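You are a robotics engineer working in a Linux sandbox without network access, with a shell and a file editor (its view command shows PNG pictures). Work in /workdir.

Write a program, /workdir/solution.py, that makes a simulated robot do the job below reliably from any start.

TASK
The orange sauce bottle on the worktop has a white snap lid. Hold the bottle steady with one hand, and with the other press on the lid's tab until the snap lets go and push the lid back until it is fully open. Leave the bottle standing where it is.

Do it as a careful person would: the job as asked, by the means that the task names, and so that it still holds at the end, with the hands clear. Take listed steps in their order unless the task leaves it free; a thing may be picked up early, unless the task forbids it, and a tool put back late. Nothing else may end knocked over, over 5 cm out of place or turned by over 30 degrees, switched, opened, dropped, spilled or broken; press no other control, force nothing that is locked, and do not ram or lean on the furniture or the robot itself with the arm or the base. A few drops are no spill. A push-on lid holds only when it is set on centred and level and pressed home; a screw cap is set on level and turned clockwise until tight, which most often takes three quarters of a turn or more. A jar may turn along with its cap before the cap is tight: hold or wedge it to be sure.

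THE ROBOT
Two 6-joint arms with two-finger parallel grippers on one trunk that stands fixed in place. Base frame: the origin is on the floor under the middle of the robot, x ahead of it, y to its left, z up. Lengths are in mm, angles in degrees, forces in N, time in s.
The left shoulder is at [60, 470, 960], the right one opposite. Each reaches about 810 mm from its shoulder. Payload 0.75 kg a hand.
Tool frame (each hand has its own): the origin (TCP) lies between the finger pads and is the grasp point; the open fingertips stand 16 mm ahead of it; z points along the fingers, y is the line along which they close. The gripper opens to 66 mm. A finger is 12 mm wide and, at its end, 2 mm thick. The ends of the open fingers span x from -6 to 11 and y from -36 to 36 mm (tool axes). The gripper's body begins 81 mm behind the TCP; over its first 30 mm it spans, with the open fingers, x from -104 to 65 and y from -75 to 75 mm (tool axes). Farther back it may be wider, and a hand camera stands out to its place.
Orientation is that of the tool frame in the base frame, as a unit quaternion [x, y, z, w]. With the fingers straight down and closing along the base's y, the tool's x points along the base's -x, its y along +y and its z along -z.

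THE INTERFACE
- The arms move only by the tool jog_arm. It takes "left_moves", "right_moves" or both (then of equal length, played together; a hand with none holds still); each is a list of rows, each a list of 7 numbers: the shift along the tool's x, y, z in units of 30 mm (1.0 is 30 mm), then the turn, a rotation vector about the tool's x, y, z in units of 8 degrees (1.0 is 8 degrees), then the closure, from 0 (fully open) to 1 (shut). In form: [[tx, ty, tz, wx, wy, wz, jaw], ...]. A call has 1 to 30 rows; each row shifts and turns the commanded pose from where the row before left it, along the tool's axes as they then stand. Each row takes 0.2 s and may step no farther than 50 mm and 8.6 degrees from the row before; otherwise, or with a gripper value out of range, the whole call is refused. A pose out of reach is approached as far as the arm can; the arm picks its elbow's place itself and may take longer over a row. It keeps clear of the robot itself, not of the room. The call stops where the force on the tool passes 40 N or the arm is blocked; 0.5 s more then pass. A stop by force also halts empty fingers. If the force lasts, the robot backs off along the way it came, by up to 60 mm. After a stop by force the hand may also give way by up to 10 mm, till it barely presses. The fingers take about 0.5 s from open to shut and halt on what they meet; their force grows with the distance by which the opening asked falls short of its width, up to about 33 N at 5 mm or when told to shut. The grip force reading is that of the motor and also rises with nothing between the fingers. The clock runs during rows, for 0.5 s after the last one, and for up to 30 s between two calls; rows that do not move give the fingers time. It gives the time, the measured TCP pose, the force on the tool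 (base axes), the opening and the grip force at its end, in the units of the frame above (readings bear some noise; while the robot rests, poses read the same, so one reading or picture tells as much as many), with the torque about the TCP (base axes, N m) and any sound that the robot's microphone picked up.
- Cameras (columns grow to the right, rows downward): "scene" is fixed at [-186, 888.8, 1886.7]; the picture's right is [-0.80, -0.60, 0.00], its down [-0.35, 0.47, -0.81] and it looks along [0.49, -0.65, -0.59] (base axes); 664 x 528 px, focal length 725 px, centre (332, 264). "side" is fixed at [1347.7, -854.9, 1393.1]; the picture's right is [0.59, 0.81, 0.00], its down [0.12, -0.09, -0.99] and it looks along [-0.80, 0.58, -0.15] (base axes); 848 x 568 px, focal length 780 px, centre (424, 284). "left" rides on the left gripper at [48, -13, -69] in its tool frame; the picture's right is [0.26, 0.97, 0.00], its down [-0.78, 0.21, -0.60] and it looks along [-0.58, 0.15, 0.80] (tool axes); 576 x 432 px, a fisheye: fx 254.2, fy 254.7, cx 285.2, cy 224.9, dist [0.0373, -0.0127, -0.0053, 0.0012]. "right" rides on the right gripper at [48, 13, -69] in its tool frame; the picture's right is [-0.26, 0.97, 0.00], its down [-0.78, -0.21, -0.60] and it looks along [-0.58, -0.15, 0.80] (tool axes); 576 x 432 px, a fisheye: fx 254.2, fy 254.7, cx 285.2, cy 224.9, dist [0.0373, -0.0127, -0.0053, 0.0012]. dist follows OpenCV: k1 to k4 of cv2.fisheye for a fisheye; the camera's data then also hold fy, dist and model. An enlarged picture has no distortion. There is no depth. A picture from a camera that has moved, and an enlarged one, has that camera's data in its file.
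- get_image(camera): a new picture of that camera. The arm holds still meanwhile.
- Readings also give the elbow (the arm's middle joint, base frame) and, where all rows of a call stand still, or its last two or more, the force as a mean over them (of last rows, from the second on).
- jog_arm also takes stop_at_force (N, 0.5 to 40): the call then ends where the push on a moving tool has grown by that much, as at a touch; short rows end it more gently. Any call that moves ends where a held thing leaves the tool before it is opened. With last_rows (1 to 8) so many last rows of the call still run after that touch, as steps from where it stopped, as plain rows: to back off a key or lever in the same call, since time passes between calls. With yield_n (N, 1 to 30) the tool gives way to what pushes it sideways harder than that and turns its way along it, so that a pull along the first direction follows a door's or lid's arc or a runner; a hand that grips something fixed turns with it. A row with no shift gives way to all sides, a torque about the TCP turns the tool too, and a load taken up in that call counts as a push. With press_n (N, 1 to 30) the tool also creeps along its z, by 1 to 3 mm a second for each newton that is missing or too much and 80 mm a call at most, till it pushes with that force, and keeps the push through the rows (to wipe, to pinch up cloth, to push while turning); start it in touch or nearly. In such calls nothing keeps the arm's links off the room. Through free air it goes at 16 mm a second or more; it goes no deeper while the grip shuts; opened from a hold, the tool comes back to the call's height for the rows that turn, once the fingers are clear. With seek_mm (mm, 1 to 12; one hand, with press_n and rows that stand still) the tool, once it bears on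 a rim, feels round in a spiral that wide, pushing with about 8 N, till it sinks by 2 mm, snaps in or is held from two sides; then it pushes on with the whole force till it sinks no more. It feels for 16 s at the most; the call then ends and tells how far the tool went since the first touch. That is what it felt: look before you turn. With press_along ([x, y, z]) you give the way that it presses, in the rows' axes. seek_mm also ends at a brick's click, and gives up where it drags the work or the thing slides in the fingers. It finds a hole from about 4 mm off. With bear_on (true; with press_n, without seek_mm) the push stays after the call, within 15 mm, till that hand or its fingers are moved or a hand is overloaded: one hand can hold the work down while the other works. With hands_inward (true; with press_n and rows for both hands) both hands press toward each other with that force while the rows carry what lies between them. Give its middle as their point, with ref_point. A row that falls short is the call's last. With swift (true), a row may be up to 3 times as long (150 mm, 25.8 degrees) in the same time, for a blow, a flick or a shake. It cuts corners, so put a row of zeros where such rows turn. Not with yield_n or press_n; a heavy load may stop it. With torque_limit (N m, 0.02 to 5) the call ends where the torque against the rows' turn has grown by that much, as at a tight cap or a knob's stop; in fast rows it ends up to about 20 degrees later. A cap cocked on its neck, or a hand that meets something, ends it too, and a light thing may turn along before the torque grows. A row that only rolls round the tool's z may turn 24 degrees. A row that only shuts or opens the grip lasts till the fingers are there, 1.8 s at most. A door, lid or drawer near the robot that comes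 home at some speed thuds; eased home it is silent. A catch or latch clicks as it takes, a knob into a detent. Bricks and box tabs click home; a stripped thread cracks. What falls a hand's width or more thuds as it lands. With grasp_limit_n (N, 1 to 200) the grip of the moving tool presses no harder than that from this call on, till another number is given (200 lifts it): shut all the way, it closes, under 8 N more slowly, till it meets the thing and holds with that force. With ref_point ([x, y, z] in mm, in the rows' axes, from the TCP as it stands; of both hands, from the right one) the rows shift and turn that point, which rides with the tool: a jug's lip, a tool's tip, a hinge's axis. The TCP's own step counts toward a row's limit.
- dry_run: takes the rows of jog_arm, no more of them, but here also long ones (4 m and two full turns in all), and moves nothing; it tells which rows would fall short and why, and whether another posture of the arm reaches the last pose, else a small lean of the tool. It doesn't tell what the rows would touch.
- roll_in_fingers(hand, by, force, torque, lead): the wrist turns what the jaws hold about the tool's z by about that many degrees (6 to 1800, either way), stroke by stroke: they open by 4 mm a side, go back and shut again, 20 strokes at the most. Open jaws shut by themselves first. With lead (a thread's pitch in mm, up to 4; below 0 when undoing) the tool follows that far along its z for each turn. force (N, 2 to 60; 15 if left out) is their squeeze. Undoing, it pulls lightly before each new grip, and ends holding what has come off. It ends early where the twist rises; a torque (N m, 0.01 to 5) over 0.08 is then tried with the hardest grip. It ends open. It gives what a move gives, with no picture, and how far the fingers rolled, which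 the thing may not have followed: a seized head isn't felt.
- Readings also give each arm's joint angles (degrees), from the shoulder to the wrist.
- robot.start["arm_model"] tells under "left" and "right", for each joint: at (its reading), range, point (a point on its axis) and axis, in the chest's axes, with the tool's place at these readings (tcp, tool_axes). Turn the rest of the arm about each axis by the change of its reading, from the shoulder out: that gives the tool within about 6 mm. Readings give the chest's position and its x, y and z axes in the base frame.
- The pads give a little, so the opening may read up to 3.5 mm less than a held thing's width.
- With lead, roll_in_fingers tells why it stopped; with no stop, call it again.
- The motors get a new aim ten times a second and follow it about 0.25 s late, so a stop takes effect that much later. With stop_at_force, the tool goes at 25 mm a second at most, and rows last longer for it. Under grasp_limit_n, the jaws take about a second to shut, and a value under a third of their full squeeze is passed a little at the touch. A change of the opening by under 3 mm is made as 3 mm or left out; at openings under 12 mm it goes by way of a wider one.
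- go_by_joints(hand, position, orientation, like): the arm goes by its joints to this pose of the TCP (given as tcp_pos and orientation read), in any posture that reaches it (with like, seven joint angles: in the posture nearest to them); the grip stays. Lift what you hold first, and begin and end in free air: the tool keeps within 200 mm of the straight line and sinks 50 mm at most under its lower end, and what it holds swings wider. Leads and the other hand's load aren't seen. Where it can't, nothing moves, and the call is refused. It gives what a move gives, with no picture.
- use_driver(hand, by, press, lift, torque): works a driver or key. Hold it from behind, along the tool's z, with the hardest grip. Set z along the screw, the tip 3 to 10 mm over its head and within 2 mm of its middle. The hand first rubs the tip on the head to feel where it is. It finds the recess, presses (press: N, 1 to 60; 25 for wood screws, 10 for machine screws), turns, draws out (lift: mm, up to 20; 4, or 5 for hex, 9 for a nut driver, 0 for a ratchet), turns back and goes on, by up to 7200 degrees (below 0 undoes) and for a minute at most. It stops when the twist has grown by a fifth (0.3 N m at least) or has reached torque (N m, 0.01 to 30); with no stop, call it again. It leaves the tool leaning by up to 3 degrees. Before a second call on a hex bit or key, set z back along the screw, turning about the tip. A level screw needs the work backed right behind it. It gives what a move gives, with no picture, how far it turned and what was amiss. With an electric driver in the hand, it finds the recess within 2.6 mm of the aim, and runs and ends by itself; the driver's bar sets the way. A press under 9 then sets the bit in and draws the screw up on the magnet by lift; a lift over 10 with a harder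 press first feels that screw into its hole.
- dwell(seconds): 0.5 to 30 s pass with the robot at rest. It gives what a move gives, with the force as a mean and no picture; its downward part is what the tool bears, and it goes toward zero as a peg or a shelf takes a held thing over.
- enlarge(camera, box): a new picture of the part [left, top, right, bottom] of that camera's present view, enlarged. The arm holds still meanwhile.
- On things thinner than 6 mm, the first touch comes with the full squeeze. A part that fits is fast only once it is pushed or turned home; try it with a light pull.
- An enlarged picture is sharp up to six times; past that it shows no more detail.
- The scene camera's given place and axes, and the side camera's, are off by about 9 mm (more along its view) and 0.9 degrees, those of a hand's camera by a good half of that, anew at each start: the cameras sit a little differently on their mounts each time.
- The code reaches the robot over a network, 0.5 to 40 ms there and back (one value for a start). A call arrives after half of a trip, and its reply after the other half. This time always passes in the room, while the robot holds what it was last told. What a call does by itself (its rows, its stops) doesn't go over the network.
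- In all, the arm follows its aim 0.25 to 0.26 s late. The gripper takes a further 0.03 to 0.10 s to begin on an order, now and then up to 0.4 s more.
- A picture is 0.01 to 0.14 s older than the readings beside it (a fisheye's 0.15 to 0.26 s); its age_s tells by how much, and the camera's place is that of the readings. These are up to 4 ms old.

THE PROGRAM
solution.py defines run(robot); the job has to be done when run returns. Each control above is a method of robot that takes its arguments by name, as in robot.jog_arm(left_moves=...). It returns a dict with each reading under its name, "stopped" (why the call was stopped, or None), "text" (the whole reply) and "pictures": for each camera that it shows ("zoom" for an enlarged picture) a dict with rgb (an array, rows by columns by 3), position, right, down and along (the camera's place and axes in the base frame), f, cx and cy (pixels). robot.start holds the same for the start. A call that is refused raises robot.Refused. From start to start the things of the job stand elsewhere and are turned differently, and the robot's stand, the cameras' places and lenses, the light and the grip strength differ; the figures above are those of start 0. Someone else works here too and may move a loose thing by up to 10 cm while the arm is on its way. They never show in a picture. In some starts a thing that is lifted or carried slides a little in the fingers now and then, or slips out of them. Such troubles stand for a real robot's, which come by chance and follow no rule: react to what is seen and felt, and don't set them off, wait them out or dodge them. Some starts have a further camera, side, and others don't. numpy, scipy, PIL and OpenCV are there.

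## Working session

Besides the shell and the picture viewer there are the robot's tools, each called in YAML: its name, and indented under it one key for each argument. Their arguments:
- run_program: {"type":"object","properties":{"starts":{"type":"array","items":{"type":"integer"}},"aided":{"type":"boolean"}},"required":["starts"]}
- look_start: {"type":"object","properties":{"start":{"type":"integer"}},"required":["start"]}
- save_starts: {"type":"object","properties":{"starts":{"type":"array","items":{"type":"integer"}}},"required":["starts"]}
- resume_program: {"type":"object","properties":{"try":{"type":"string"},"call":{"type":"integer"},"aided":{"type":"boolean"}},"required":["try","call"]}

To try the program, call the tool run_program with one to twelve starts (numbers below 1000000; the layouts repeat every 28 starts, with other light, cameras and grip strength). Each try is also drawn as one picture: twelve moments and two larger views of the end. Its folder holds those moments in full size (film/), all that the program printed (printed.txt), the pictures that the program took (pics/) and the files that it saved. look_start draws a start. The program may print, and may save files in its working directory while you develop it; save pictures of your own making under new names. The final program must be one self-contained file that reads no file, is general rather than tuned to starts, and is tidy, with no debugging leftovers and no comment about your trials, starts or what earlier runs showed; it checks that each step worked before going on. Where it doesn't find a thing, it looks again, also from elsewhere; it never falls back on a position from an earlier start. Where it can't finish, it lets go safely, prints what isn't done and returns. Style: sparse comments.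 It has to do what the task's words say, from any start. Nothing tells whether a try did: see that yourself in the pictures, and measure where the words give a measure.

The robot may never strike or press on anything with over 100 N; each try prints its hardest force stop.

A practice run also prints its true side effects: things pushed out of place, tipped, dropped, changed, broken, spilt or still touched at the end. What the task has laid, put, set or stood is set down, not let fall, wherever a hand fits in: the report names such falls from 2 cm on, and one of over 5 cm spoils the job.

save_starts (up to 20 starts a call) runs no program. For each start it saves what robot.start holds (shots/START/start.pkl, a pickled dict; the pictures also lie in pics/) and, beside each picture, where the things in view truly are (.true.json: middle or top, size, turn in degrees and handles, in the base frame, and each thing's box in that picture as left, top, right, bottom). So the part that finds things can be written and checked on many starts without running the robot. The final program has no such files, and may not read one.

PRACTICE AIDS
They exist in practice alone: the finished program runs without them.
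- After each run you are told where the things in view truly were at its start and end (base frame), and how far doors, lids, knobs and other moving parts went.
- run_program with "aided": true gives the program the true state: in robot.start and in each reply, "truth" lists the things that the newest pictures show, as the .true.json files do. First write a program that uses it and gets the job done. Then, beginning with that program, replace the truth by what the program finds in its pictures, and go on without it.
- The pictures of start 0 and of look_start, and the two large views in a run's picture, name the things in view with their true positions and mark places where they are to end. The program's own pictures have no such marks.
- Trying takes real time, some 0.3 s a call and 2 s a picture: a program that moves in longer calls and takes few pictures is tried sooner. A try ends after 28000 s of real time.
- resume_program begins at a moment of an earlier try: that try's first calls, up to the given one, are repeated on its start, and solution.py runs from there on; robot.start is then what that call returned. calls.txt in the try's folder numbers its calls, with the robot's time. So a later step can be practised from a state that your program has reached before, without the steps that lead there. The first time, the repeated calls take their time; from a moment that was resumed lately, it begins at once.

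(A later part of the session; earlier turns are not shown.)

run_program:
  starts: [2,11,13,23,17,26]
  aided: true

```text
start 2: the program crashed; ended at 39 s after 42 calls; force stops 0; side effects: none; picture: runs/013_start2/film.png
truly, at the start (base frame, mm): burger sauce bottle middle [494.0, -146.0, 1012.0], turned 100.0 degrees; burger sauce bottle flip lid middle [494.0, -146.0, 1114.0], turned to -0.0 degrees (shut 0.0, open 150.0)
truly, at the end (base frame, mm): burger sauce bottle middle [494.0, -146.0, 1012.0], turned 100.0 degrees; burger sauce bottle flip lid middle [494.0, -146.0, 1114.0], turned to -0.0 degrees (shut 0.0, open 150.0); casserole drawer middle [555.0, -225.0, 745.0], slid to 0.0 (shut 0.0, open 456.0)
truly, parts that move: burger sauce bottle flip lid turns from 0 (shut) to 150 (open) degrees: -0 at the start, -0 to -0 on the way, -0 at the end; casserole drawer slides from 0 (shut) to 456 (open) mm: 0 at the start, 0 to 0 on the way, 0 at the end
REFUSED go_by_joints it found no way there; nothing moved
REFUSED go_by_joints it found no way there; nothing moved
REFUSED go_by_joints it found no way there; nothing moved
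REFUSED go_by_joints it found no way there; nothing moved
right psi -80 hold -50; Traceback (most recent call last):
  File "<frozen runpy>", line 203, in _run_module_as_main
  File "<frozen runpy>", line 88, in _run_code
  File "solution.py", line 928, in run
    try: _run(Proxy(robot))
         ~~~~^^^^^^^^^^^^^^
  File "solution.py", line 852, in run
    job.take_hold(plan.holder_heading)
    ~~~~~~~~~~~~~^^^^^^^^^^^^^^^^^^^^^
  File "solution.py", line 884, in g
    try: r = f(self, *a, **k)
             ~^^^^^^^^^^^^^^^
  File "solution.py", line 758, in take_hold
    hand.servo(hold, [2.5, 2.5, 3.0], hand.watch)
    ~~~~~~~~~~^^^^^^^^^^^^^^^^^^^^^^^^^^^^^^^^^^^
  File "solution.py", line 566, in servo
    look()
    ~~~~^^
  File "solution.py", line 621, in watch
    raise Trouble(f"the {self.name} hand lost sight of the bottle")
<run_path>.Trouble: the left hand lost sight of the bottle

start 11: the program crashed; ended at 43 s after 48 calls; force stops 0; side effects: ketchup is still touched; picture: runs/013_start11/film.png
truly, at the start (base frame, mm): burger sauce bottle middle [519.0, -113.0, 1012.0], turned 171.0 degrees; burger sauce bottle flip lid middle [519.0, -113.0, 1114.0], turned to -0.0 degrees (shut 0.0, open 150.0)
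truly, at the end (base frame, mm): burger sauce bottle middle [519.0, -112.0, 1012.0], turned 171.0 degrees; burger sauce bottle flip lid middle [519.0, -112.0, 1114.0], turned to -0.0 degrees (shut 0.0, open 150.0)
truly, parts that move: burger sauce bottle flip lid turns from 0 (shut) to 150 (open) degrees: -0 at the start, -0 to -0 on the way, -0 at the end; casserole drawer slides from 0 (shut) to 456 (open) mm: 0 at the start, 0 to 0 on the way, 0 at the end
left psi 35 hold -28; 2/-0.0 Traceback (most recent call last):
  File "<frozen runpy>", line 203, in _run_module_as_main
  File "<frozen runpy>", line 88, in _run_code
  File "solution.py", line 928, in run
    try: _run(Proxy(robot))
         ~~~~^^^^^^^^^^^^^^
  File "solution.py", line 853, in run
    job.open_lid(plan.opener_heading)
    ~~~~~~~~~~~~^^^^^^^^^^^^^^^^^^^^^
  File "solution.py", line 884, in g
    try: r = f(self, *a, **k)
             ~^^^^^^^^^^^^^^^
  File "solution.py", line 779, in open_lid
    self.lift_tab()
    ~~~~~~~~~~~~~^^
  File "solution.py", line 884, in g
    try: r = f(self, *a, **k)
             ~^^^^^^^^^^^^^^^
  File "solution.py", line 806, in lift_tab
    hand.servo(tab_pose(way, 28), [2.5, 3.0, 3.0], look)
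    ~~~~~~~~~~^^^^^^^^^^^^^^^^^^^^^^^^^^^^^^^^^^^^^^^^^^
  File "solution.py", line 570, in servo
    raise Trouble(f"the {self.name} hand does not get to its place")
<run_path>.Trouble: the left hand does not get to its place

start 13: the program crashed; ended at 31 s after 35 calls; force stops 0; side effects: none; picture: runs/013_start13/film.png
truly, at the start (base frame, mm): burger sauce bottle middle [316.0, -184.0, 1012.0], turned -84.0 degrees; burger sauce bottle flip lid middle [316.0, -184.0, 1114.0], turned to -0.0 degrees (shut 0.0, open 150.0)
truly, at the end (base frame, mm): burger sauce bottle middle [316.0, -184.0, 1012.0], turned -84.0 degrees; burger sauce bottle flip lid middle [316.0, -184.0, 1114.0], turned to -0.0 degrees (shut 0.0, open 150.0); casserole drawer middle [555.0, -275.0, 745.0], slid to 0.0 (shut 0.0, open 456.0)
truly, parts that move: burger sauce bottle flip lid turns from 0 (shut) to 150 (open) degrees: -0 at the start, -0 to -0 on the way, -0 at the end; casserole drawer slides from 0 (shut) to 456 (open) mm: 0 at the start, 0 to 0 on the way, 0 at the end
right psi 19 hold 89; Traceback (most recent call last):
  File "<frozen runpy>", line 203, in _run_module_as_main
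  File "<frozen runpy>", line 88, in _run_code
  File "solution.py", line 928, in run
    try: _run(Proxy(robot))
         ~~~~^^^^^^^^^^^^^^
  File "solution.py", line 852, in run
    job.take_hold(plan.holder_heading)
    ~~~~~~~~~~~~~^^^^^^^^^^^^^^^^^^^^^
  File "solution.py", line 884, in g
    try: r = f(self, *a, **k)
             ~^^^^^^^^^^^^^^^
  File "solution.py", line 758, in take_hold
    hand.servo(hold, [2.5, 2.5, 3.0], hand.watch)
    ~~~~~~~~~~^^^^^^^^^^^^^^^^^^^^^^^^^^^^^^^^^^^
  File "solution.py", line 566, in servo
    look()
    ~~~~^^
  File "solution.py", line 621, in watch
    raise Trouble(f"the {self.name} hand lost sight of the bottle")
<run_path>.Trouble: the left hand lost sight of the bottle

start 23: the program crashed; ended at 30 s after 34 calls; force stops 0; side effects: none; picture: runs/013_start23/film.png
truly, at the start (base frame, mm): burger sauce bottle middle [510.0, 14.0, 1012.0], turned -150.0 degrees; burger sauce bottle flip lid middle [510.0, 14.0, 1114.0], turned to -0.0 degrees (shut 0.0, open 150.0)
truly, at the end (base frame, mm): burger sauce bottle middle [510.0, 14.0, 1012.0], turned -150.0 degrees; burger sauce bottle flip lid middle [510.0, 14.0, 1114.0], turned to -0.0 degrees (shut 0.0, open 150.0); casserole drawer middle [605.0, -225.0, 745.0], slid to 0.0 (shut 0.0, open 456.0)
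truly, parts that move: burger sauce bottle flip lid turns from 0 (shut) to 150 (open) degrees: -0 at the start, -0 to -0 on the way, -0 at the end; casserole drawer slides from 0 (shut) to 456 (open) mm: 0 at the start, 0 to 0 on the way, 0 at the end
left psi -5 hold -60; Traceback (most recent call last):
  File "<frozen runpy>", line 203, in _run_module_as_main
  File "<frozen runpy>", line 88, in _run_code
  File "solution.py", line 928, in run
    try: _run(Proxy(robot))
         ~~~~^^^^^^^^^^^^^^
  File "solution.py", line 852, in run
    job.take_hold(plan.holder_heading)
    ~~~~~~~~~~~~~^^^^^^^^^^^^^^^^^^^^^
  File "solution.py", line 884, in g
    try: r = f(self, *a, **k)
             ~^^^^^^^^^^^^^^^
  File "solution.py", line 758, in take_hold
    hand.servo(hold, [2.5, 2.5, 3.0], hand.watch)
    ~~~~~~~~~~^^^^^^^^^^^^^^^^^^^^^^^^^^^^^^^^^^^
  File "solution.py", line 566, in servo
    look()
    ~~~~^^
  File "solution.py", line 621, in watch
    raise Trouble(f"the {self.name} hand lost sight of the bottle")
<run_path>.Trouble: the right hand lost sight of the bottle

start 17: the program crashed; ended at 37 s after 42 calls; force stops 0; side effects: ketchup is still touched; picture: runs/013_start17/film.png
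truly, at the start (base frame, mm): burger sauce bottle middle [599.0, 55.0, 1012.0], turned -78.0 degrees; burger sauce bottle flip lid middle [599.0, 55.0, 1114.0], turned to -0.0 degrees (shut 0.0, open 150.0)
truly, at the end (base frame, mm): burger sauce bottle middle [598.0, 55.0, 1012.0], turned -78.0 degrees; burger sauce bottle flip lid middle [597.0, 55.0, 1114.0], turned to -0.0 degrees (shut 0.0, open 150.0); pot drawer middle [555.0, 325.0, 745.0], slid to 0.0 (shut 0.0, open 456.0)
truly, parts that move: burger sauce bottle flip lid turns from 0 (shut) to 150 (open) degrees: -0 at the start, -0 to -0 on the way, -0 at the end; pot drawer slides from 0 (shut) to 456 (open) mm: 0 at the start, 0 to 0 on the way, 0 at the end
REFUSED go_by_joints it found no way there; nothing moved
left psi -64 hold -134; 0/-0.0 Traceback (most recent call last):
  File "<frozen runpy>", line 203, in _run_module_as_main
  File "<frozen runpy>", line 88, in _run_code
  File "solution.py", line 928, in run
    try: _run(Proxy(robot))
         ~~~~^^^^^^^^^^^^^^
  File "solution.py", line 853, in run
    job.open_lid(plan.opener_heading)
    ~~~~~~~~~~~~^^^^^^^^^^^^^^^^^^^^^
  File "solution.py", line 884, in g
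    try: r = f(self, *a, **k)
             ~^^^^^^^^^^^^^^^
  File "solution.py", line 779, in open_lid
    self.lift_tab()
    ~~~~~~~~~~~~~^^
  File "solution.py", line 884, in g
    try: r = f(self, *a, **k)
             ~^^^^^^^^^^^^^^^
  File "solution.py", line 805, in lift_tab
    hand.servo(tab_pose(way, 42), 5.0, look)
    ~~~~~~~~~~^^^^^^^^^^^^^^^^^^^^^^^^^^^^^^
  File "solution.py", line 570, in servo
    raise Trouble(f"the {self.name} hand does not get to its place")
<run_path>.Trouble: the left hand does not get to its place

start 26: the program crashed; ended at 30 s after 36 calls; force stops 0; side effects: none; picture: runs/013_start26/film.png
truly, at the start (base frame, mm): burger sauce bottle middle [344.0, -51.0, 1012.0], turned 90.0 degrees; burger sauce bottle flip lid middle [344.0, -51.0, 1114.0], turned to -0.0 degrees (shut 0.0, open 150.0)
truly, at the end (base frame, mm): burger sauce bottle middle [344.0, -51.0, 1012.0], turned 90.0 degrees; burger sauce bottle flip lid middle [344.0, -51.0, 1114.0], turned to -0.0 degrees (shut 0.0, open 150.0); casserole drawer middle [555.0, -175.0, 745.0], slid to 0.0 (shut 0.0, open 456.0)
truly, parts that move: burger sauce bottle flip lid turns from 0 (shut) to 150 (open) degrees: -0 at the start, -0 to -0 on the way, -0 at the end; casserole drawer slides from 0 (shut) to 456 (open) mm: 0 at the start, 0 to 0 on the way, 0 at the end
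REFUSED go_by_joints it found no way there; nothing moved
left psi 63 hold 41; Traceback (most recent call last):
  File "<frozen runpy>", line 203, in _run_module_as_main
  File "<frozen runpy>", line 88, in _run_code
  File "solution.py", line 928, in run
    try: _run(Proxy(robot))
         ~~~~^^^^^^^^^^^^^^
  File "solution.py", line 852, in run
    job.take_hold(plan.holder_heading)
    ~~~~~~~~~~~~~^^^^^^^^^^^^^^^^^^^^^
  File "solution.py", line 884, in g
    try: r = f(self, *a, **k)
             ~^^^^^^^^^^^^^^^
  File "solution.py", line 758, in take_hold
    hand.servo(hold, [2.5, 2.5, 3.0], hand.watch)
    ~~~~~~~~~~^^^^^^^^^^^^^^^^^^^^^^^^^^^^^^^^^^^
  File "solution.py", line 566, in servo
    look()
    ~~~~^^
  File "solution.py", line 621, in watch
    raise Trouble(f"the {self.name} hand lost sight of the bottle")
<run_path>.Trouble: the right hand lost sight of the bottle
```

```bash
cd /workdir && cat runs/013_start23/trace.txt | cut -c1-150; tail -25 runs/013_start11/trace.txt | cut -c1-150
```

```text
[  1   0.0] search q 0.95 0.65 lead 0.82 [ 498.5    3.1 1089. ] yaw 120 B[510, 14, 1012] y-150 t0 L-0.0
[  1   0.0] == locate  B[510, 14, 1012] y-150 t0 L-0.0
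[  3   5.6]   jog l tip [ 82.5  -4.9 286.4] err [-0.6  1.   1.7] F [ 0.  -1.   6.8] gap 66.0 B[510, 14, 1012] y-150 t0 L-0.0
[  5   5.6] search q 0.78 0.90 lead 0.73 [ 518.3   22.8 1109.7] yaw 121 B[510, 14, 1012] y-150 t0 L-0.0
[  7  10.6]   jog r tip [-43.1  68.7 282.5] err [-1.4 -3.3 -2.2] F [2.8 1.7 7.3] gap 66.0 B[510, 14, 1012] y-150 t0 L-0.0
[  9  10.6] search q 0.83 0.98 lead 0.71 [ 502.2   14.2 1095.7] yaw 120 B[510, 14, 1012] y-150 t0 L-0.0
[  9  10.6] == take_position left psi -5 hold -60 mounts [ 4.5  0.8 -8.3]0.97 [ 3.4 -6.  -3.2]1.00 B[510, 14, 1012] y-150 t0 L-0.0
[ 10  13.3]   jog r tip [-32.7  64.6 225.4] err [3.4 2.  2.2] F [ 3.1 -0.3  5.3] gap 66.0 B[510, 14, 1012] y-150 t0 L-0.0
[ 11  13.3]  track q 0.82 0.79 moved [ 0.9  1.6 -0. ] turn [0.2 0.  0.7]
[ 12  15.0]   jog r tip [-26.3  45.6 167.9] err [-0.3  0.5 -4.1] F [-5.  -5.4  4.4] gap 66.0 B[510, 14, 1012] y-150 t0 L-0.0
[ 13  15.0]  track q 0.89 0.98 moved [ 1.6 -0.5 -1.9] turn [-0.2  0.3  0. ]
[ 14  16.4]   jog r tip [ -8.7  19.3 171.7] err [ 2.1  0.1 -1. ] F [-13.1 -13.4  -1.2] gap 66.0 B[510, 14, 1012] y-150 t0 L-0.0
[ 15  16.4]  track q 0.86 0.90 moved [ 0.  -0.6  1.6] turn [ 0.3 -0.3 -0. ]
[ 16  17.6]   jog r tip [ -1.7   2.5 171.7] err [-0.3 -0.6 -0.2] F [-13.6 -13.    1.6] gap 66.0 B[510, 14, 1012] y-150 t0 L-0.0
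[ 17  18.7]   jog r tip [  8.1 -10.2 171.1] err [1.  1.2 1. ] F [-14.  -14.7   0.5] gap 66.0 B[510, 14, 1012] y-150 t0 L-0.0
[ 18  18.7]  track q 0.91 1.00 moved [ 1.1 -0.9  2.1] turn [ 0.6 -0.2 -0.2]
[ 19  19.8]   jog r tip [ 10.1 -13.1 175.9] err [ 1.4 -0.8  2. ] F [-14.2 -14.6  -0.5] gap 66.0 B[510, 14, 1012] y-150 t0 L-0.0
[ 20  20.7]   jog r tip [  8.5 -14.5 178.6] err [ 0.  -2.2  4.5] F [2.3 1.7 6.2] gap 66.0 B[510, 14, 1012] y-150 t0 L-0.0
[ 21  21.6]   jog r tip [  9.7 -13.  174.6] err [ 1.1 -0.8  0.5] F [2.2 3.2 4.9] gap 66.0 B[510, 14, 1012] y-150 t0 L-0.0
[ 22  22.5]   jog r tip [ 10.1 -12.  171.7] err [ 1.4  0.3 -2.3] F [2.7 3.8 3.4] gap 66.0 B[510, 14, 1012] y-150 t0 L-0.0
[ 23  22.5]  track q 0.87 0.97 moved [ 3.  -2.6  6.9] turn [ 0.7 -0.  -0.4]
[ 24  23.5]   jog r tip [ 13.3 -14.3 183.7] err [-0.2  0.7 -2.7] F [-0.5 -2.9  1.8] gap 66.0 B[510, 14, 1012] y-150 t0 L-0.0
[ 25  24.5]   jog r tip [ 12.7 -15.2 185.1] err [-0.6 -0.2 -1.5] F [-6.2 -6.9  0.6] gap 66.0 B[510, 14, 1012] y-150 t0 L-0.0
[ 26  25.4]   jog r tip [ 14.9 -13.7 184.9] err [ 1.5  1.2 -1.7] F [-8.3 -8.2  1.3] gap 66.0 B[510, 14, 1012] y-150 t0 L-0.0
[ 27  26.3]   jog r tip [ 14.2 -14.5 185.4] err [ 0.8  0.4 -1.1] F [-11.1 -11.   -1.4] gap 66.0 B[510, 14, 1012] y-150 t0 L-0.0
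[ 28  26.3]  track q 0.72 0.85 moved [ 9.7 -7.2 21.7] turn [ 1.7 -0.1 -1.4]
[ 29  27.4]   jog r tip [ 29.2 -25.2 238.3] err [-1.4 -1.2  8. ] F [-13.  -13.2   0.2] gap 66.0 B[510, 14, 1012] y-150 t0 L-0.0
[ 30  28.3]   jog r tip [ 32.8 -24.2 233.1] err [ 2.1 -0.3  2.8] F [-2.8 -1.5  3.9] gap 66.0 B[510, 14, 1012] y-150 t0 L-0.0
[ 31  29.2]   jog r tip [ 31.6 -24.8 232.4] err [ 1.  -0.9  2.1] F [1.8 1.7 5.2] gap 66.0 B[510, 14, 1012] y-150 t0 L-0.0
[ 32  30.2]   jog r tip [ 29.6 -24.5 227.7] err [-1.1 -0.5 -2.4] F [1.1 3.3 5.1] gap 66.0 B[510, 14, 1012] y-150 t0 L-0.0
[ 33  30.2]  track q 0.00 0.50 moved [ 32.5 -22.4  70.5] turn [-0.7 -0.  -1. ]
[ 34  30.2]  track q 0.05 0.47 moved [ 26.2 -17.7  73.9] turn [-0.6  0.7 -0.3]
[ 34  30.2] TROUBLE in take_hold the right hand lost sight of the bottle
[ 27  25.4] == measure_lid seen 2.0 B[519, -112, 1012] y171 t1 L-0.0
[ 27  25.4] == inspect  B[519, -112, 1012] y171 t1 L-0.0
[ 28  27.4]   jog l tip [ 58.   21.1 223.4] err  F [-9.7  7.2  0.3] gap 0.0 B[519, -112, 1012] y171 t0 L-0.0
[ 29  28.9]   jog l tip [ 43.9  -4.4 190.6] err [ 1.5 -2.7  1.5] F [-12.7  12.2   1. ] gap 0.0 B[519, -112, 1012] y171 t0 L-0.0
[ 30  28.9]  track q 0.25 0.94 moved [-0.6 -2.2 -1. ] turn [-0.2  0.1 -0. ]
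[ 31  30.0]   jog l tip [ 31.2  -2.2 189.5] err [2.2 0.1 1.4] F [-12.6  15.    1. ] gap 0.0 B[519, -112, 1012] y171 t0 L-0.0
[ 32  30.9]   jog l tip [ 29.6  -3.3 187.5] err [ 0.6 -0.8 -0.4] F [-13.6  15.4  -0.4] gap 0.0 B[519, -112, 1012] y171 t0 L-0.0
[ 33  30.9]  track q 0.15 0.93 moved [ 0.8 -1.7 -1.8] turn [-0.3 -0.1 -0. ]
[ 34  32.0]   jog l tip [ 33.   -7.  187.1] err [ 1.7 -1.8  2.2] F [ 2.8 -1.9  3.6] gap 0.0 B[519, -112, 1012] y171 t0 L-0.0
[ 35  32.9]   jog l tip [ 31.3  -5.1 183.9] err [ 0.2 -0.  -0.7] F [-0.8  0.9  1.8] gap 0.0 B[519, -112, 1012] y171 t0 L-0.0
[ 36  33.9]   jog l tip [ 30.2  -4.2 183. ] err [-0.9  0.9 -1.6] F [-6.1  4.2  1.9] gap 0.0 B[519, -112, 1012] y171 t0 L-0.0
[ 37  34.8]   jog l tip [ 31.1  -4.6 184.1] err [-0.1  0.6 -0.6] F [-6.1  4.6  1.1] gap 0.0 B[519, -112, 1012] y171 t0 L-0.0
[ 38  34.8]  track q 0.00 0.86 moved [ 3.4 -4.9 -5.3] turn [-1.9  0.5  0.2]
[ 39  35.9]   jog l tip [ 38.5 -12.7 181.2] err [0.9 0.1 4.7] F [-6.6  4.7  3.4] gap 0.0 B[519, -112, 1012] y171 t0 L-0.0
[ 40  36.8]   jog l tip [ 38.6 -12.9 179.2] err [ 1.  -0.1  2.8] F [ 1.5 -1.5  5.5] gap 0.0 B[519, -112, 1012] y171 t0 L-0.0
[ 41  37.7]   jog l tip [ 38.2 -13.8 174.9] err [ 0.6 -0.9 -1.5] F [-2.9  3.4  4. ] gap 0.0 B[519, -112, 1012] y171 t0 L-0.0
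[ 42  38.7]   jog l tip [ 38.  -13.6 174.6] err [ 0.3 -0.7 -1.8] F [-6.7  8.1  1.7] gap 0.0 B[519, -112, 1012] y171 t0 L-0.0
[ 43  38.7]  track q 0.00 0.56 moved [ 10.6 -14.6 -14.9] turn [-1.8  0.7  0.6]
[ 44  39.7]   jog l tip [ 37.5 -13.  171.7] err [-0.  -0.1 -4.5] F [ 4.6 -5.8  1.6] gap 0.0 B[519, -112, 1012] y171 t0 L-0.0
[ 45  40.7]   jog l tip [ 38.2 -13.5 172.7] err [ 0.7 -0.7 -3.6] F [ 0.9 -1.9  2.3] gap 0.0 B[519, -112, 1012] y171 t0 L-0.0
[ 46  41.6]   jog l tip [ 38.4 -13.8 173.1] err [ 0.8 -0.9 -3.2] F [-6.4  7.7 -0.1] gap 0.0 B[519, -112, 1012] y171 t0 L-0.0
[ 47  42.5]   jog l tip [ 38.5 -14.1 173.2] err [ 0.9 -1.2 -3. ] F [-8.   9.3 -2.9] gap 0.0 B[519, -112, 1012] y171 t0 L-0.0
[ 48  42.5]  track q 0.00 0.58 moved [ 11.3 -14.4 -14.9] turn [-2.1  0.6  0.8]
[ 48  42.5] TROUBLE in lift_tab the left hand does not get to its place
[ 48  42.5] TROUBLE in open_lid the left hand does not get to its place
```

```bash
cd /workdir && cat src/a_vision.py
```

```text
"""Open the snap lid of the sauce bottle: one hand holds it, the other lifts the tab and folds the lid back."""
from collections import namedtuple
from itertools import product

import cv2
import numpy as np
from scipy.ndimage import map_coordinates
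from scipy.spatial.transform import Rotation

UP = np.array([0.0, 0.0, 1.0])

# Bottle frame (mm): origin under the middle of the foot, z up, x toward the tab.
BODY_Z = [0, 3, 8, 20, 35, 50, 65, 80, 95, 110, 122, 130, 138, 146, 155, 165, 173, 178, 183]
BODY_X = [17.7, 23.3, 25.8, 25.4, 25.4, 24.8, 23.6, 23.1, 24.6, 25.4, 25.7, 25.3, 23.5, 20.6, 19.6, 19.6, 18.2, 16.8, 16.8]
BODY_Y = [33.1, 38.0, 40.4, 40.4, 40.4, 40.2, 37.4, 37.1, 39.6, 40.5, 40.4, 39.8, 37.2, 32.5, 27.9, 22.6, 18.3, 16.8, 16.8]
BODY_POWER = ([0, 60, 125, 150, 183], [2.5, 2.7, 2.6, 2.65, 1.85])
LABELS = [(0.0, 65.7, 26.8, 113.0), (180.0, 56.0, 31.0, 100.0)]  # middle and half angle, bottom, top
CAP_RADIUS, CAP_BOTTOM, SEAM, CAP_TOP, CAP_BEVEL = 20.0, 182.3, 195.6, 206.7, 3.2
HINGE = np.array([-20.0, 0.0, 197.0])
FULLY_OPEN = 150.0
LID_ANGLES = np.arange(0.0, 161, 2)
USUAL_WORKTOP_HEIGHT = 914.0  # only seeds the search in the pictures

# Finger wedge in the tool frame: its end, and how it grows per mm behind the end.
TIP_Z, TIP_TOP, TIP_BOTTOM, TIP_INNER, TIP_OUTER = 16.7, 8.1, -2.0, 0.8, 1.2
TOP_SLOPE, BOTTOM_SLOPE, SIDE_SLOPE = 0.22, 0.18, 0.39
TIP_MIDDLE = (TIP_TOP + TIP_BOTTOM) / 2

HOLD_HEIGHT, FOLD_PITCH, LID_TOLERANCE = 163.0, 5.0, 9.0
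HOLD_DOWN_FORCE, MOST_LIFT_FORCE, STOP_FORCE = 18.0, 28.0, 10.0


class Trouble(Exception):
    """A step did not work."""


def unit(v):
    return v / np.linalg.norm(v, axis=-1, keepdims=True)


def wrap(degrees):
    return (degrees + 180.0) % 360.0 - 180.0


def turn(rotation_vector):
    return Rotation.from_rotvec(rotation_vector, degrees=True).as_matrix()


def turn_between(a, b):
    return Rotation.from_matrix(b @ a.T).as_rotvec(degrees=True)


def heading(degrees):
    a = np.radians(degrees)
    return np.stack([np.cos(a), np.sin(a), np.zeros_like(a)], -1)


def azimuth(v):
    return np.degrees(np.arctan2(v[1], v[0]))


class Pose(namedtuple("Pose", "p R")):
    def __call__(self, points):
        return np.asarray(points, float) @ self.R.T + self.p

    def __matmul__(self, other):
        return Pose(self(other.p), self.R @ other.R)

    def inverse(self):
        return Pose(-self.p @ self.R, self.R.T)

    def shifted(self, by):
        return Pose(self.p + by, self.R)

    def backed(self, mm):
        return self.shifted(-mm * self.R[:, 2])


# ---------------------------------------------------------------- pictures

def camera_of(picture):
    return Pose(np.array(picture["position"], float), np.column_stack([picture[k] for k in ("right", "down", "along")]))


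class View:
    """A picture with its camera, and the colour measures that the fits use."""

    def __init__(self, picture, camera=None):
        self.data = picture
        self.position, self.axes = camera or camera_of(picture)
        self.rgb = picture["rgb"].astype(np.float32) + 4
        self.size = np.array(self.rgb.shape[1::-1])
        r, g, b = self.rgb.transpose(2, 0, 1)
        self.orange = np.clip((1.45 - (g + b) / r) / 0.7, 0, 1) * np.clip((r - 40) / 40, 0, 1)
        self.sauce = np.clip((self.orange - 0.45) / 0.35, 0, 1)
        self.bright = b / np.percentile(b, 99.5)
        self.white = np.clip((b / r - 0.6) / 0.15, 0, 1) * np.clip((self.bright - 0.3) / 0.15, 0, 1)
        self.dark = 1 - np.clip((2 * r - b) / np.percentile(r, 80), 0, 1)

    def project(self, points):
        c = self.data
        x, y, z = np.moveaxis((points - self.position) @ self.axes, -1, 0)
        if c.get("model") == "fisheye":
            radius = np.hypot(x, y) + 1e-9
            angle = np.arctan2(radius, z)
            scale = angle * np.polyval([*c["dist"][::-1], 1.0], angle ** 2) / radius
        else:
            scale = 1 / np.maximum(z, 1.0)
        return np.stack([c["cx"] + c["f"] * x * scale, c["cy"] + c.get("fy", c["f"]) * y * scale], -1)

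    def pixels_per_mm(self, point):
        return self.data["f"] / np.linalg.norm(point - self.position)

    def shows(self, pixels):
        return ((pixels > 3) & (pixels < self.size - 3)).all(-1)

    def outward(self, points, normals):
        pixels = self.project(points)
        return pixels, unit(self.project(points + 0.1 * normals) - pixels)

    def box_round(self, points, margin):
        pixels = self.project(points)
        middle = (pixels.min(0) + pixels.max(0)) / 2
        half = np.ptp(pixels, axis=0).max() / 2 + margin * self.pixels_per_mm(points.mean(0))
        half = min(half, self.size.min() / 2 - 1)
        middle = np.clip(middle, half, self.size - half)
        return [int(v) for v in (*(middle - half), *(middle + half))]


def sample(layer, pixels):
    return map_coordinates(layer, [pixels[..., 1] - 0.5, pixels[..., 0] - 0.5], order=1, mode="nearest")


def hull_mask(view, points):
    mask = np.zeros(view.rgb.shape[:2], np.float32)
    return cv2.fillConvexPoly(mask, cv2.convexHull(view.project(points).astype(np.int32)), 1.0)


def find_steps(layer, pixels, normals, reach):
    """Offset and height of the strongest drop of the layer along each normal."""
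    width = int(np.clip(reach / 2, 4, 12))
    count = int(2 * reach)
    offsets = 0.5 * np.arange(-count - width, count + width + 1)
    line = pixels[:, None] + normals[:, None] * offsets[:, None]
    beside = 1.5 * (normals[:, ::-1] * [1, -1])[:, None]
    profile = sum(sample(layer, line + k * beside) for k in (-1, 0, 1)) / 3
    ramp = np.linspace(0.3, 1, width)
    drop = np.lib.stride_tricks.sliding_window_view(profile, 2 * width + 1, axis=1) @ np.r_[ramp, 0, -ramp[::-1]]
    drop /= ramp.sum()
    best = np.clip((drop * (1 - 0.3 * np.linspace(-1, 1, drop.shape[1]) ** 2)).argmax(1), 1, drop.shape[1] - 2)
    a, b, c = (drop[np.arange(len(drop)), best + k] for k in (-1, 0, 1))
    return 0.5 * (best - count + np.clip(0.5 * (a - c) / np.minimum(a - 2 * b + c, -1e-6), -1, 1)), b


def robust_solve(residuals, start, spread, scale):
    """Gauss-Newton with Cauchy weights and a prior of the given spread round zero."""
    x = np.array(start, float)
    for _ in range(4):
        r = residuals(x)
        jacobian = np.stack([(residuals(x + 1e-3 * e) - r) / 1e-3 for e in np.eye(len(x))], 1)
        weight = 0.3 / (scale ** 2 + r ** 2)
        prior = 1 / np.square(spread)
        normal = jacobian.T @ (jacobian * weight[:, None]) + np.diag(prior)
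        x -= np.linalg.solve(normal, jacobian.T @ (weight * r) + prior * x)
    return x


# ---------------------------------------------------------------- the bottle's shape

def body_point(z, angle):
    c, s = np.cos(np.radians(angle)), np.sin(np.radians(angle))
    power = np.interp(z, *BODY_POWER)
    k = (np.abs(c) ** power + np.abs(s) ** power) ** (-1 / power)
    return np.stack([np.interp(z, BODY_Z, BODY_X) * k * c, np.interp(z, BODY_Z, BODY_Y) * k * s, z + 0 * c], -1)


def body_frame(z, angle):
    """Point, sideways tangent, upward tangent and normal of the body's surface."""
    sideways = unit(body_point(z, angle + 1) - body_point(z, angle - 1))
    upward = unit(body_point(z + 1.5, angle) - body_point(z - 1.5, angle))
    return body_point(z, angle), sideways, upward, unit(np.cross(sideways, upward))


def on_label(z, angle, grow=0.0):
    return np.any([(np.abs(wrap(angle - middle)) < half + 2 * grow) & (z > low - grow) & (z < high + grow)
                   for middle, half, low, high in LABELS], axis=0)


def label_borders():
    """Points on the labels' edges, with tangent, surface normal and the direction into the label."""
    parts = []
    for middle, half, low, high in LABELS:
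        across, upward = middle + np.linspace(-0.9, 0.9, 16) * half, np.linspace(low + 4, high - 4, 12)
        for z, sign in ((low, 1), (high, -1)):
            point, sideways, up, normal = body_frame(np.full(16, z), across)
            parts.append((point, sideways, normal, sign * up))
        for sign in (1, -1):
            point, sideways, up, normal = body_frame(upward, np.full(12, middle - sign * half))
            parts.append((point, up, normal, sign * sideways))
    return [np.concatenate(part) for part in zip(*parts)]


GRID_Z, GRID_ANGLE = np.meshgrid(np.arange(7.0, 181, 3.5), np.arange(0.0, 361, 6), indexing="ij")
GRID_POINT, _, _, GRID_NORMAL = body_frame(GRID_Z, GRID_ANGLE)
BORDERS = label_borders()
BOTTLE_BOX = np.array([[x, y, z] for x in (-25, 25) for y in (-35, 35) for z in (0, CAP_TOP)])
CAP_BOX = np.array([[x, y, z] for x in (-20, 20) for y in (-20, 20) for z in (165, CAP_TOP)])
LID_BOX = np.array([[x, y, z] for x in (-55, 20) for y in (-20, 20) for z in (150, 235)])


def edge_normals(points, tangents, toward, eye):
    normals = unit(np.cross(points - eye, tangents))
    return normals * np.sign((normals * toward).sum(-1, keepdims=True))


def body_edges(eye):
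    """Edges with orange on their inner side as seen from eye (bottle frame): points and outward normals."""
    facing = ((eye - GRID_POINT) * GRID_NORMAL).sum(-1)
    i, j = np.nonzero(facing[:, :-1] * facing[:, 1:] < 0)
    z, angle = GRID_Z[i, j], GRID_ANGLE[i, j] + 6 * facing[i, j] / (facing[i, j] - facing[i, j + 1])
    keep = ~on_label(z, angle, 4.0)
    outline, _, _, outline_normals = body_frame(z[keep], angle[keep])

    foot, sideways, _, normal = body_frame(np.full(36, 2.5), np.arange(0.0, 360, 10))
    keep = (unit(eye - foot) * unit(normal * [1, 1, 0])).sum(-1) > 0.2
    foot, foot_normals = foot[keep], edge_normals(foot[keep], sideways[keep], -UP, eye)

    border, tangent, normal, inward = BORDERS
    keep = (unit(eye - border) * normal).sum(-1) > 0.2
    border, border_normals = border[keep], edge_normals(border[keep], tangent[keep], inward[keep], eye)

    points = np.concatenate([outline, foot, border])
    normals = np.concatenate([outline_normals, foot_normals, border_normals])
    probe = (points + 0.8 * normals)[:, None] + unit(eye - points)[:, None] * np.arange(4.0, 100, 6)[:, None]
    x, y, z = np.moveaxis(probe, -1, 0)
    power = np.interp(z, *BODY_POWER)
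    inside = np.abs(x / np.interp(z, BODY_Z, BODY_X)) ** power + np.abs(y / np.interp(z, BODY_Z, BODY_Y)) ** power < 0.97
    hidden = np.where(z < CAP_BOTTOM, inside, (np.hypot(x, y) < CAP_RADIUS + 1) & (z < CAP_TOP)).any(1)
    return points[~hidden], normals[~hidden]


def cap_edges(eye, lid_shut):
    """The white cap's outline as seen from eye: points and outward normals."""
    radial = heading(np.arange(0.0, 360, 6))
    tangent = np.cross(UP, radial)
    near = radial @ eye > CAP_RADIUS
    points = [CAP_RADIUS * radial[near] + CAP_BOTTOM * UP]
    normals = [edge_normals(points[0], tangent[near], -UP, eye)]
    flank = np.degrees(np.arccos(min(CAP_RADIUS / np.hypot(*eye[:2]), 1.0)))
    heights = np.arange(CAP_BOTTOM + 1.5, CAP_TOP - CAP_BEVEL if lid_shut else SEAM - 1, 1.5)
    for side in heading(azimuth(eye) + np.array([-flank, flank])):
        points.append(CAP_RADIUS * side + heights[:, None] * UP)
        normals.append(np.tile(side, (len(heights), 1)))
    if lid_shut:
        far = ~near if eye[2] > CAP_TOP else near
        core = (CAP_RADIUS - CAP_BEVEL) * radial[far] + (CAP_TOP - CAP_BEVEL) * UP
        normals.append(edge_normals(core + CAP_BEVEL * UP, tangent[far], UP, eye))
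        points.append(core + CAP_BEVEL * normals[-1])
    return np.concatenate(points), np.concatenate(normals)


# ---------------------------------------------------------------- finding the bottle

Fit = namedtuple("Fit", "pose body cap")  # with the shares of the body's and the cap's edges that were found


def fit_bottle(view, guess, reaches, spread=(30.0, 4.0, 15.0), lid_shut=True, covered=None):
    """Fit the bottle's pose to the picture's edges. spread: how far place, lean and turn may be off."""
    pivot = 160 * UP

    def pose_of(x):
        return guess @ Pose(x[:3] + pivot - turn(x[3:]) @ pivot, turn(x[3:]))

    x = np.zeros(6)
    for reach in reaches:
        pose = pose_of(x)
        eye = pose.inverse()(view.position)
        body, cap = body_edges(eye), cap_edges(eye, lid_shut)
        points, normals = (np.concatenate(pair) for pair in zip(body, cap))
        is_cap = np.arange(len(points)) >= len(body[0])
        pixels, outward = view.outward(pose(points), normals @ pose.R.T)
        scale = view.pixels_per_mm(pose(pivot))
        offset, height = np.zeros((2, len(points)))
        for layer, part in ((view.orange, ~is_cap), (view.bright, is_cap)):
            offset[part], height[part] = find_steps(layer, pixels[part], outward[part], max(reach * scale, 2.0))
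        found = pixels + offset[:, None] * outward
        in_sight = view.shows(pixels)
        if covered is not None:
            in_sight &= sample(covered, pixels) < 0.5
        good = in_sight & (height > np.where(is_cap, 0.1, 0.22))

        def residuals(x):
            return ((view.project(pose_of(x)(points[good])) - found[good]) * outward[good]).sum(1) / scale

        x = robust_solve(residuals, x, np.repeat(spread, [3, 2, 1]), max(reach / 5, 0.3))
    close = np.zeros(len(points), bool)
    close[good] = np.abs(residuals(x)) < max(0.8, 1.0 / scale)
    return Fit(pose_of(x), *(close[part].sum() / max((in_sight & part).sum(), 20) for part in (~is_cap, is_cap)))


def likely_places(view, middle, span, lifts):
    """Places for the bottle's foot where the picture shows an orange column under a white top, best first."""
    steps = [np.arange(-s, s + 1, 7.0) for s in span]
    feet = middle + np.stack(np.meshgrid(*steps, lifts), -1).reshape(-1, 3)
    across = unit(np.cross(UP, feet - view.position))

    def mean(layer, spots):
        pixels = np.stack([view.project(feet + side * across + z * UP) for side, z in spots])
        return (sample(cv2.GaussianBlur(layer, (0, 0), 1.5), pixels) * view.shows(pixels)).mean(0)

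    inner = [(0, 168), (-11, 160), (11, 160), (-17, 140), (0, 140), (17, 140), (0, 15)]
    outer = [(side * s, z) for side in (-1, 1) for s, z in ((0, 215), (30, 195), (34, 175), (52, 135), (52, 20))]
    score = mean(view.sauce, inner) + 0.5 * mean(view.white, [(-10, 200), (0, 200), (10, 200)]) - mean(view.sauce, outer)
    places = []
    while len(places) < 2 and score.max() > 0.55:
        places.append(feet[score.argmax()])
        score[np.linalg.norm(feet - places[-1], axis=1) < 60] = 0
    return places


def slide_bottle(view, guess, layers):
    """Shift the guess to where the colours on the two sides of its edges match best. Gives match and pose."""
    eye = guess.inverse()(view.position)
    ray = unit(guess(130 * UP) - view.position)
    across = unit(np.cross(ray, UP))
    steps = np.arange(-32.0, 33, 4)
    shifts = np.stack(np.meshgrid(steps, steps, np.arange(-36.0, 37, 12)), -1).reshape(-1, 3)
    shifts = shifts @ np.array([across, np.cross(ray, across), ray])
    match = 0.0
    for (points, normals), layer, weight in zip((body_edges(eye), cap_edges(eye, True)), layers, (1.0, 0.7)):
        inner, outer = (view.project(guess(points[::3] + mm * normals[::3]) + shifts[:, None]) for mm in (-4, 4))
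        match = match + weight * (sample(layer, inner) - sample(layer, outer)).mean(1)
    return match.max(), guess.shifted(shifts[match.argmax()])


def front_label_vote(view, pose, covered):
    """From -1 to 1: whether the taller label, over which the tab lies, is on the pose's front."""
    z, angle = (a.ravel() for a in np.meshgrid([105.0, 107.0, 111.0], np.r_[-52:53:4.0, 128:233:4.0]))
    points, _, _, normals = body_frame(z, angle)
    pixels = view.project(pose(points))
    facing = (unit(pose.inverse()(view.position) - points) * normals).sum(1)
    weight = np.clip(facing - 0.15, 0, 0.3) * view.shows(pixels) * (sample(view.dark, pixels) < 0.4)
    if covered is not None:
        weight *= 1 - sample(covered, pixels)
    votes = np.where(angle < 90, 1, -1) * (1 - 2 * sample(view.sauce, pixels))
    return weight @ votes / max(weight.sum(), 2.0)


def search_bottle(view, foot, covered=None):
    """Try every turn of the bottle near foot. Gives the best fit and its lead over the one turned half round."""
    def quality(fit):
        return fit.body + 0.3 * fit.cap + 0.2 * front_label_vote(view, fit.pose, covered)

    blur = 2 * view.pixels_per_mm(foot + 130 * UP)
    layers = [cv2.GaussianBlur(layer, (0, 0), blur) for layer in (view.sauce, view.white - view.sauce)]
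    slid = sorted((slide_bottle(view, Pose(foot, turn(yaw * UP)), layers) for yaw in range(0, 360, 30)), key=lambda s: -s[0])
    best = max((fit_bottle(view, pose, (12, 9, 6, 4, 2), covered=covered) for _, pose in slid[:6]), key=quality).pose
    pair = [fit_bottle(view, best @ Pose(0 * UP, turn(yaw * UP)), (6, 4, 2, 1.5), covered=covered) for yaw in (0, 180)]
    pair.sort(key=quality, reverse=True)
    return pair[0], quality(pair[0]) - quality(pair[1])


def lid_match(view, bottle, covered):
    """For each of LID_ANGLES, how well a lid at that angle explains the picture."""
    ring = heading(np.arange(0.0, 360, 10))
    layers = ((CAP_RADIUS, SEAM), (CAP_RADIUS, CAP_TOP - CAP_BEVEL), (CAP_RADIUS - CAP_BEVEL, CAP_TOP))
    lid = np.concatenate([radius * ring + z * UP for radius, z in layers]) - HINGE
    collar = np.concatenate([CAP_RADIUS * ring + z * UP for z in (CAP_BOTTOM, SEAM)])
    evidence = (view.white - 0.5) * (1 - covered) * (1 - hull_mask(view, bottle(collar)))
    area = np.pi * (CAP_RADIUS * view.pixels_per_mm(bottle(HINGE))) ** 2
    return np.array([(evidence * hull_mask(view, bottle(HINGE + lid @ turn([0, angle, 0])))).sum() / area for angle in LID_ANGLES])


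# ---------------------------------------------------------------- the fingers as their camera sees them

def finger_section(depth, gap):
    """Top, bottom, inner and outer face of the +y finger, depth mm behind its end."""
    return (TIP_TOP + TOP_SLOPE * depth, TIP_BOTTOM - BOTTOM_SLOPE * depth,
            gap / 2 + TIP_INNER + 0 * depth, gap / 2 + TIP_OUTER + SIDE_SLOPE * depth)


def finger_outline(gap):
    """Points on the open fingers' outline, their tangents and directions away from the finger (tool frame)."""
    rows = []
    for mirror in (np.array([1, 1, 1]), np.array([1, -1, 1])):
        for depth in np.arange(1.5, 24, 1.5):
            top, bottom, inner, outer = finger_section(depth, gap)
            rows.append(mirror * np.array([[top, outer, TIP_Z - depth], [TOP_SLOPE, SIDE_SLOPE, -1], [0, 1, 1]]))
            rows.append(mirror * np.array([[bottom, inner, TIP_Z - depth], [BOTTOM_SLOPE, 0, 1], [0, -1, 0]]))
        for x in np.linspace(TIP_BOTTOM + 1.5, TIP_TOP - 1.5, 8):
            rows.append(mirror * np.array([[x, gap / 2 + TIP_INNER, TIP_Z], [1, 0, 0], [0, 0, 1]]))
    return np.array(rows).transpose(1, 0, 2)


def fit_mount(view, tool, gap):
    """How far the hand's camera sits from its given place (tool axes), and the share of finger edges found."""
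    points, tangents, away = finger_outline(gap)
    normals = edge_normals(points, tangents, away, tool.inverse()(view.position)) @ tool.R.T
    outward = view.outward(tool(points), normals)[1]
    shifts = np.stack(np.meshgrid(*[np.arange(-16, 16.1, 1.6)] * 3), -1).reshape(-1, 3)
    pixels = view.project(tool(points - shifts[:, None]))
    scale = view.pixels_per_mm(tool(TIP_Z * UP))
    blurred = cv2.GaussianBlur(view.dark, (0, 0), 0.7 * scale)
    x = shifts[(sample(blurred, pixels - 1.2 * scale * outward) - sample(blurred, pixels + 1.2 * scale * outward)).sum(1).argmax()]
    for reach in (3.0, 1.5, 1.0):
        pixels = view.project(tool(points - x))
        offset, height = find_steps(view.dark, pixels, outward, reach * scale)
        good = height > 0.15
        found = (pixels + offset[:, None] * outward)[good]

        def residuals(x):
            return ((view.project(tool(points[good] - x)) - found) * outward[good]).sum(1) / scale

        x = robust_solve(residuals, x, np.full(3, 5.0), reach / 5)
    return x, (np.abs(residuals(x)) < 0.4).sum() / len(points)


def finger_mask(view, tool, gap):
    """Where the hand's own fingers cover its picture."""
    depth = np.linspace(0, 50, 11)
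    top, bottom, inner, outer = finger_section(depth, gap)
    corners = np.concatenate([np.stack([x, y, TIP_Z - depth], 1) for x in (top, bottom) for y in (inner, outer)])
    mask = np.maximum(*(hull_mask(view, tool(corners * [1, side, 1])) for side in (1, -1)))
    grow = 2 * int(1.5 * view.pixels_per_mm(tool(TIP_Z * UP))) + 1
    return cv2.dilate(mask, np.ones((grow, grow), np.uint8))
```

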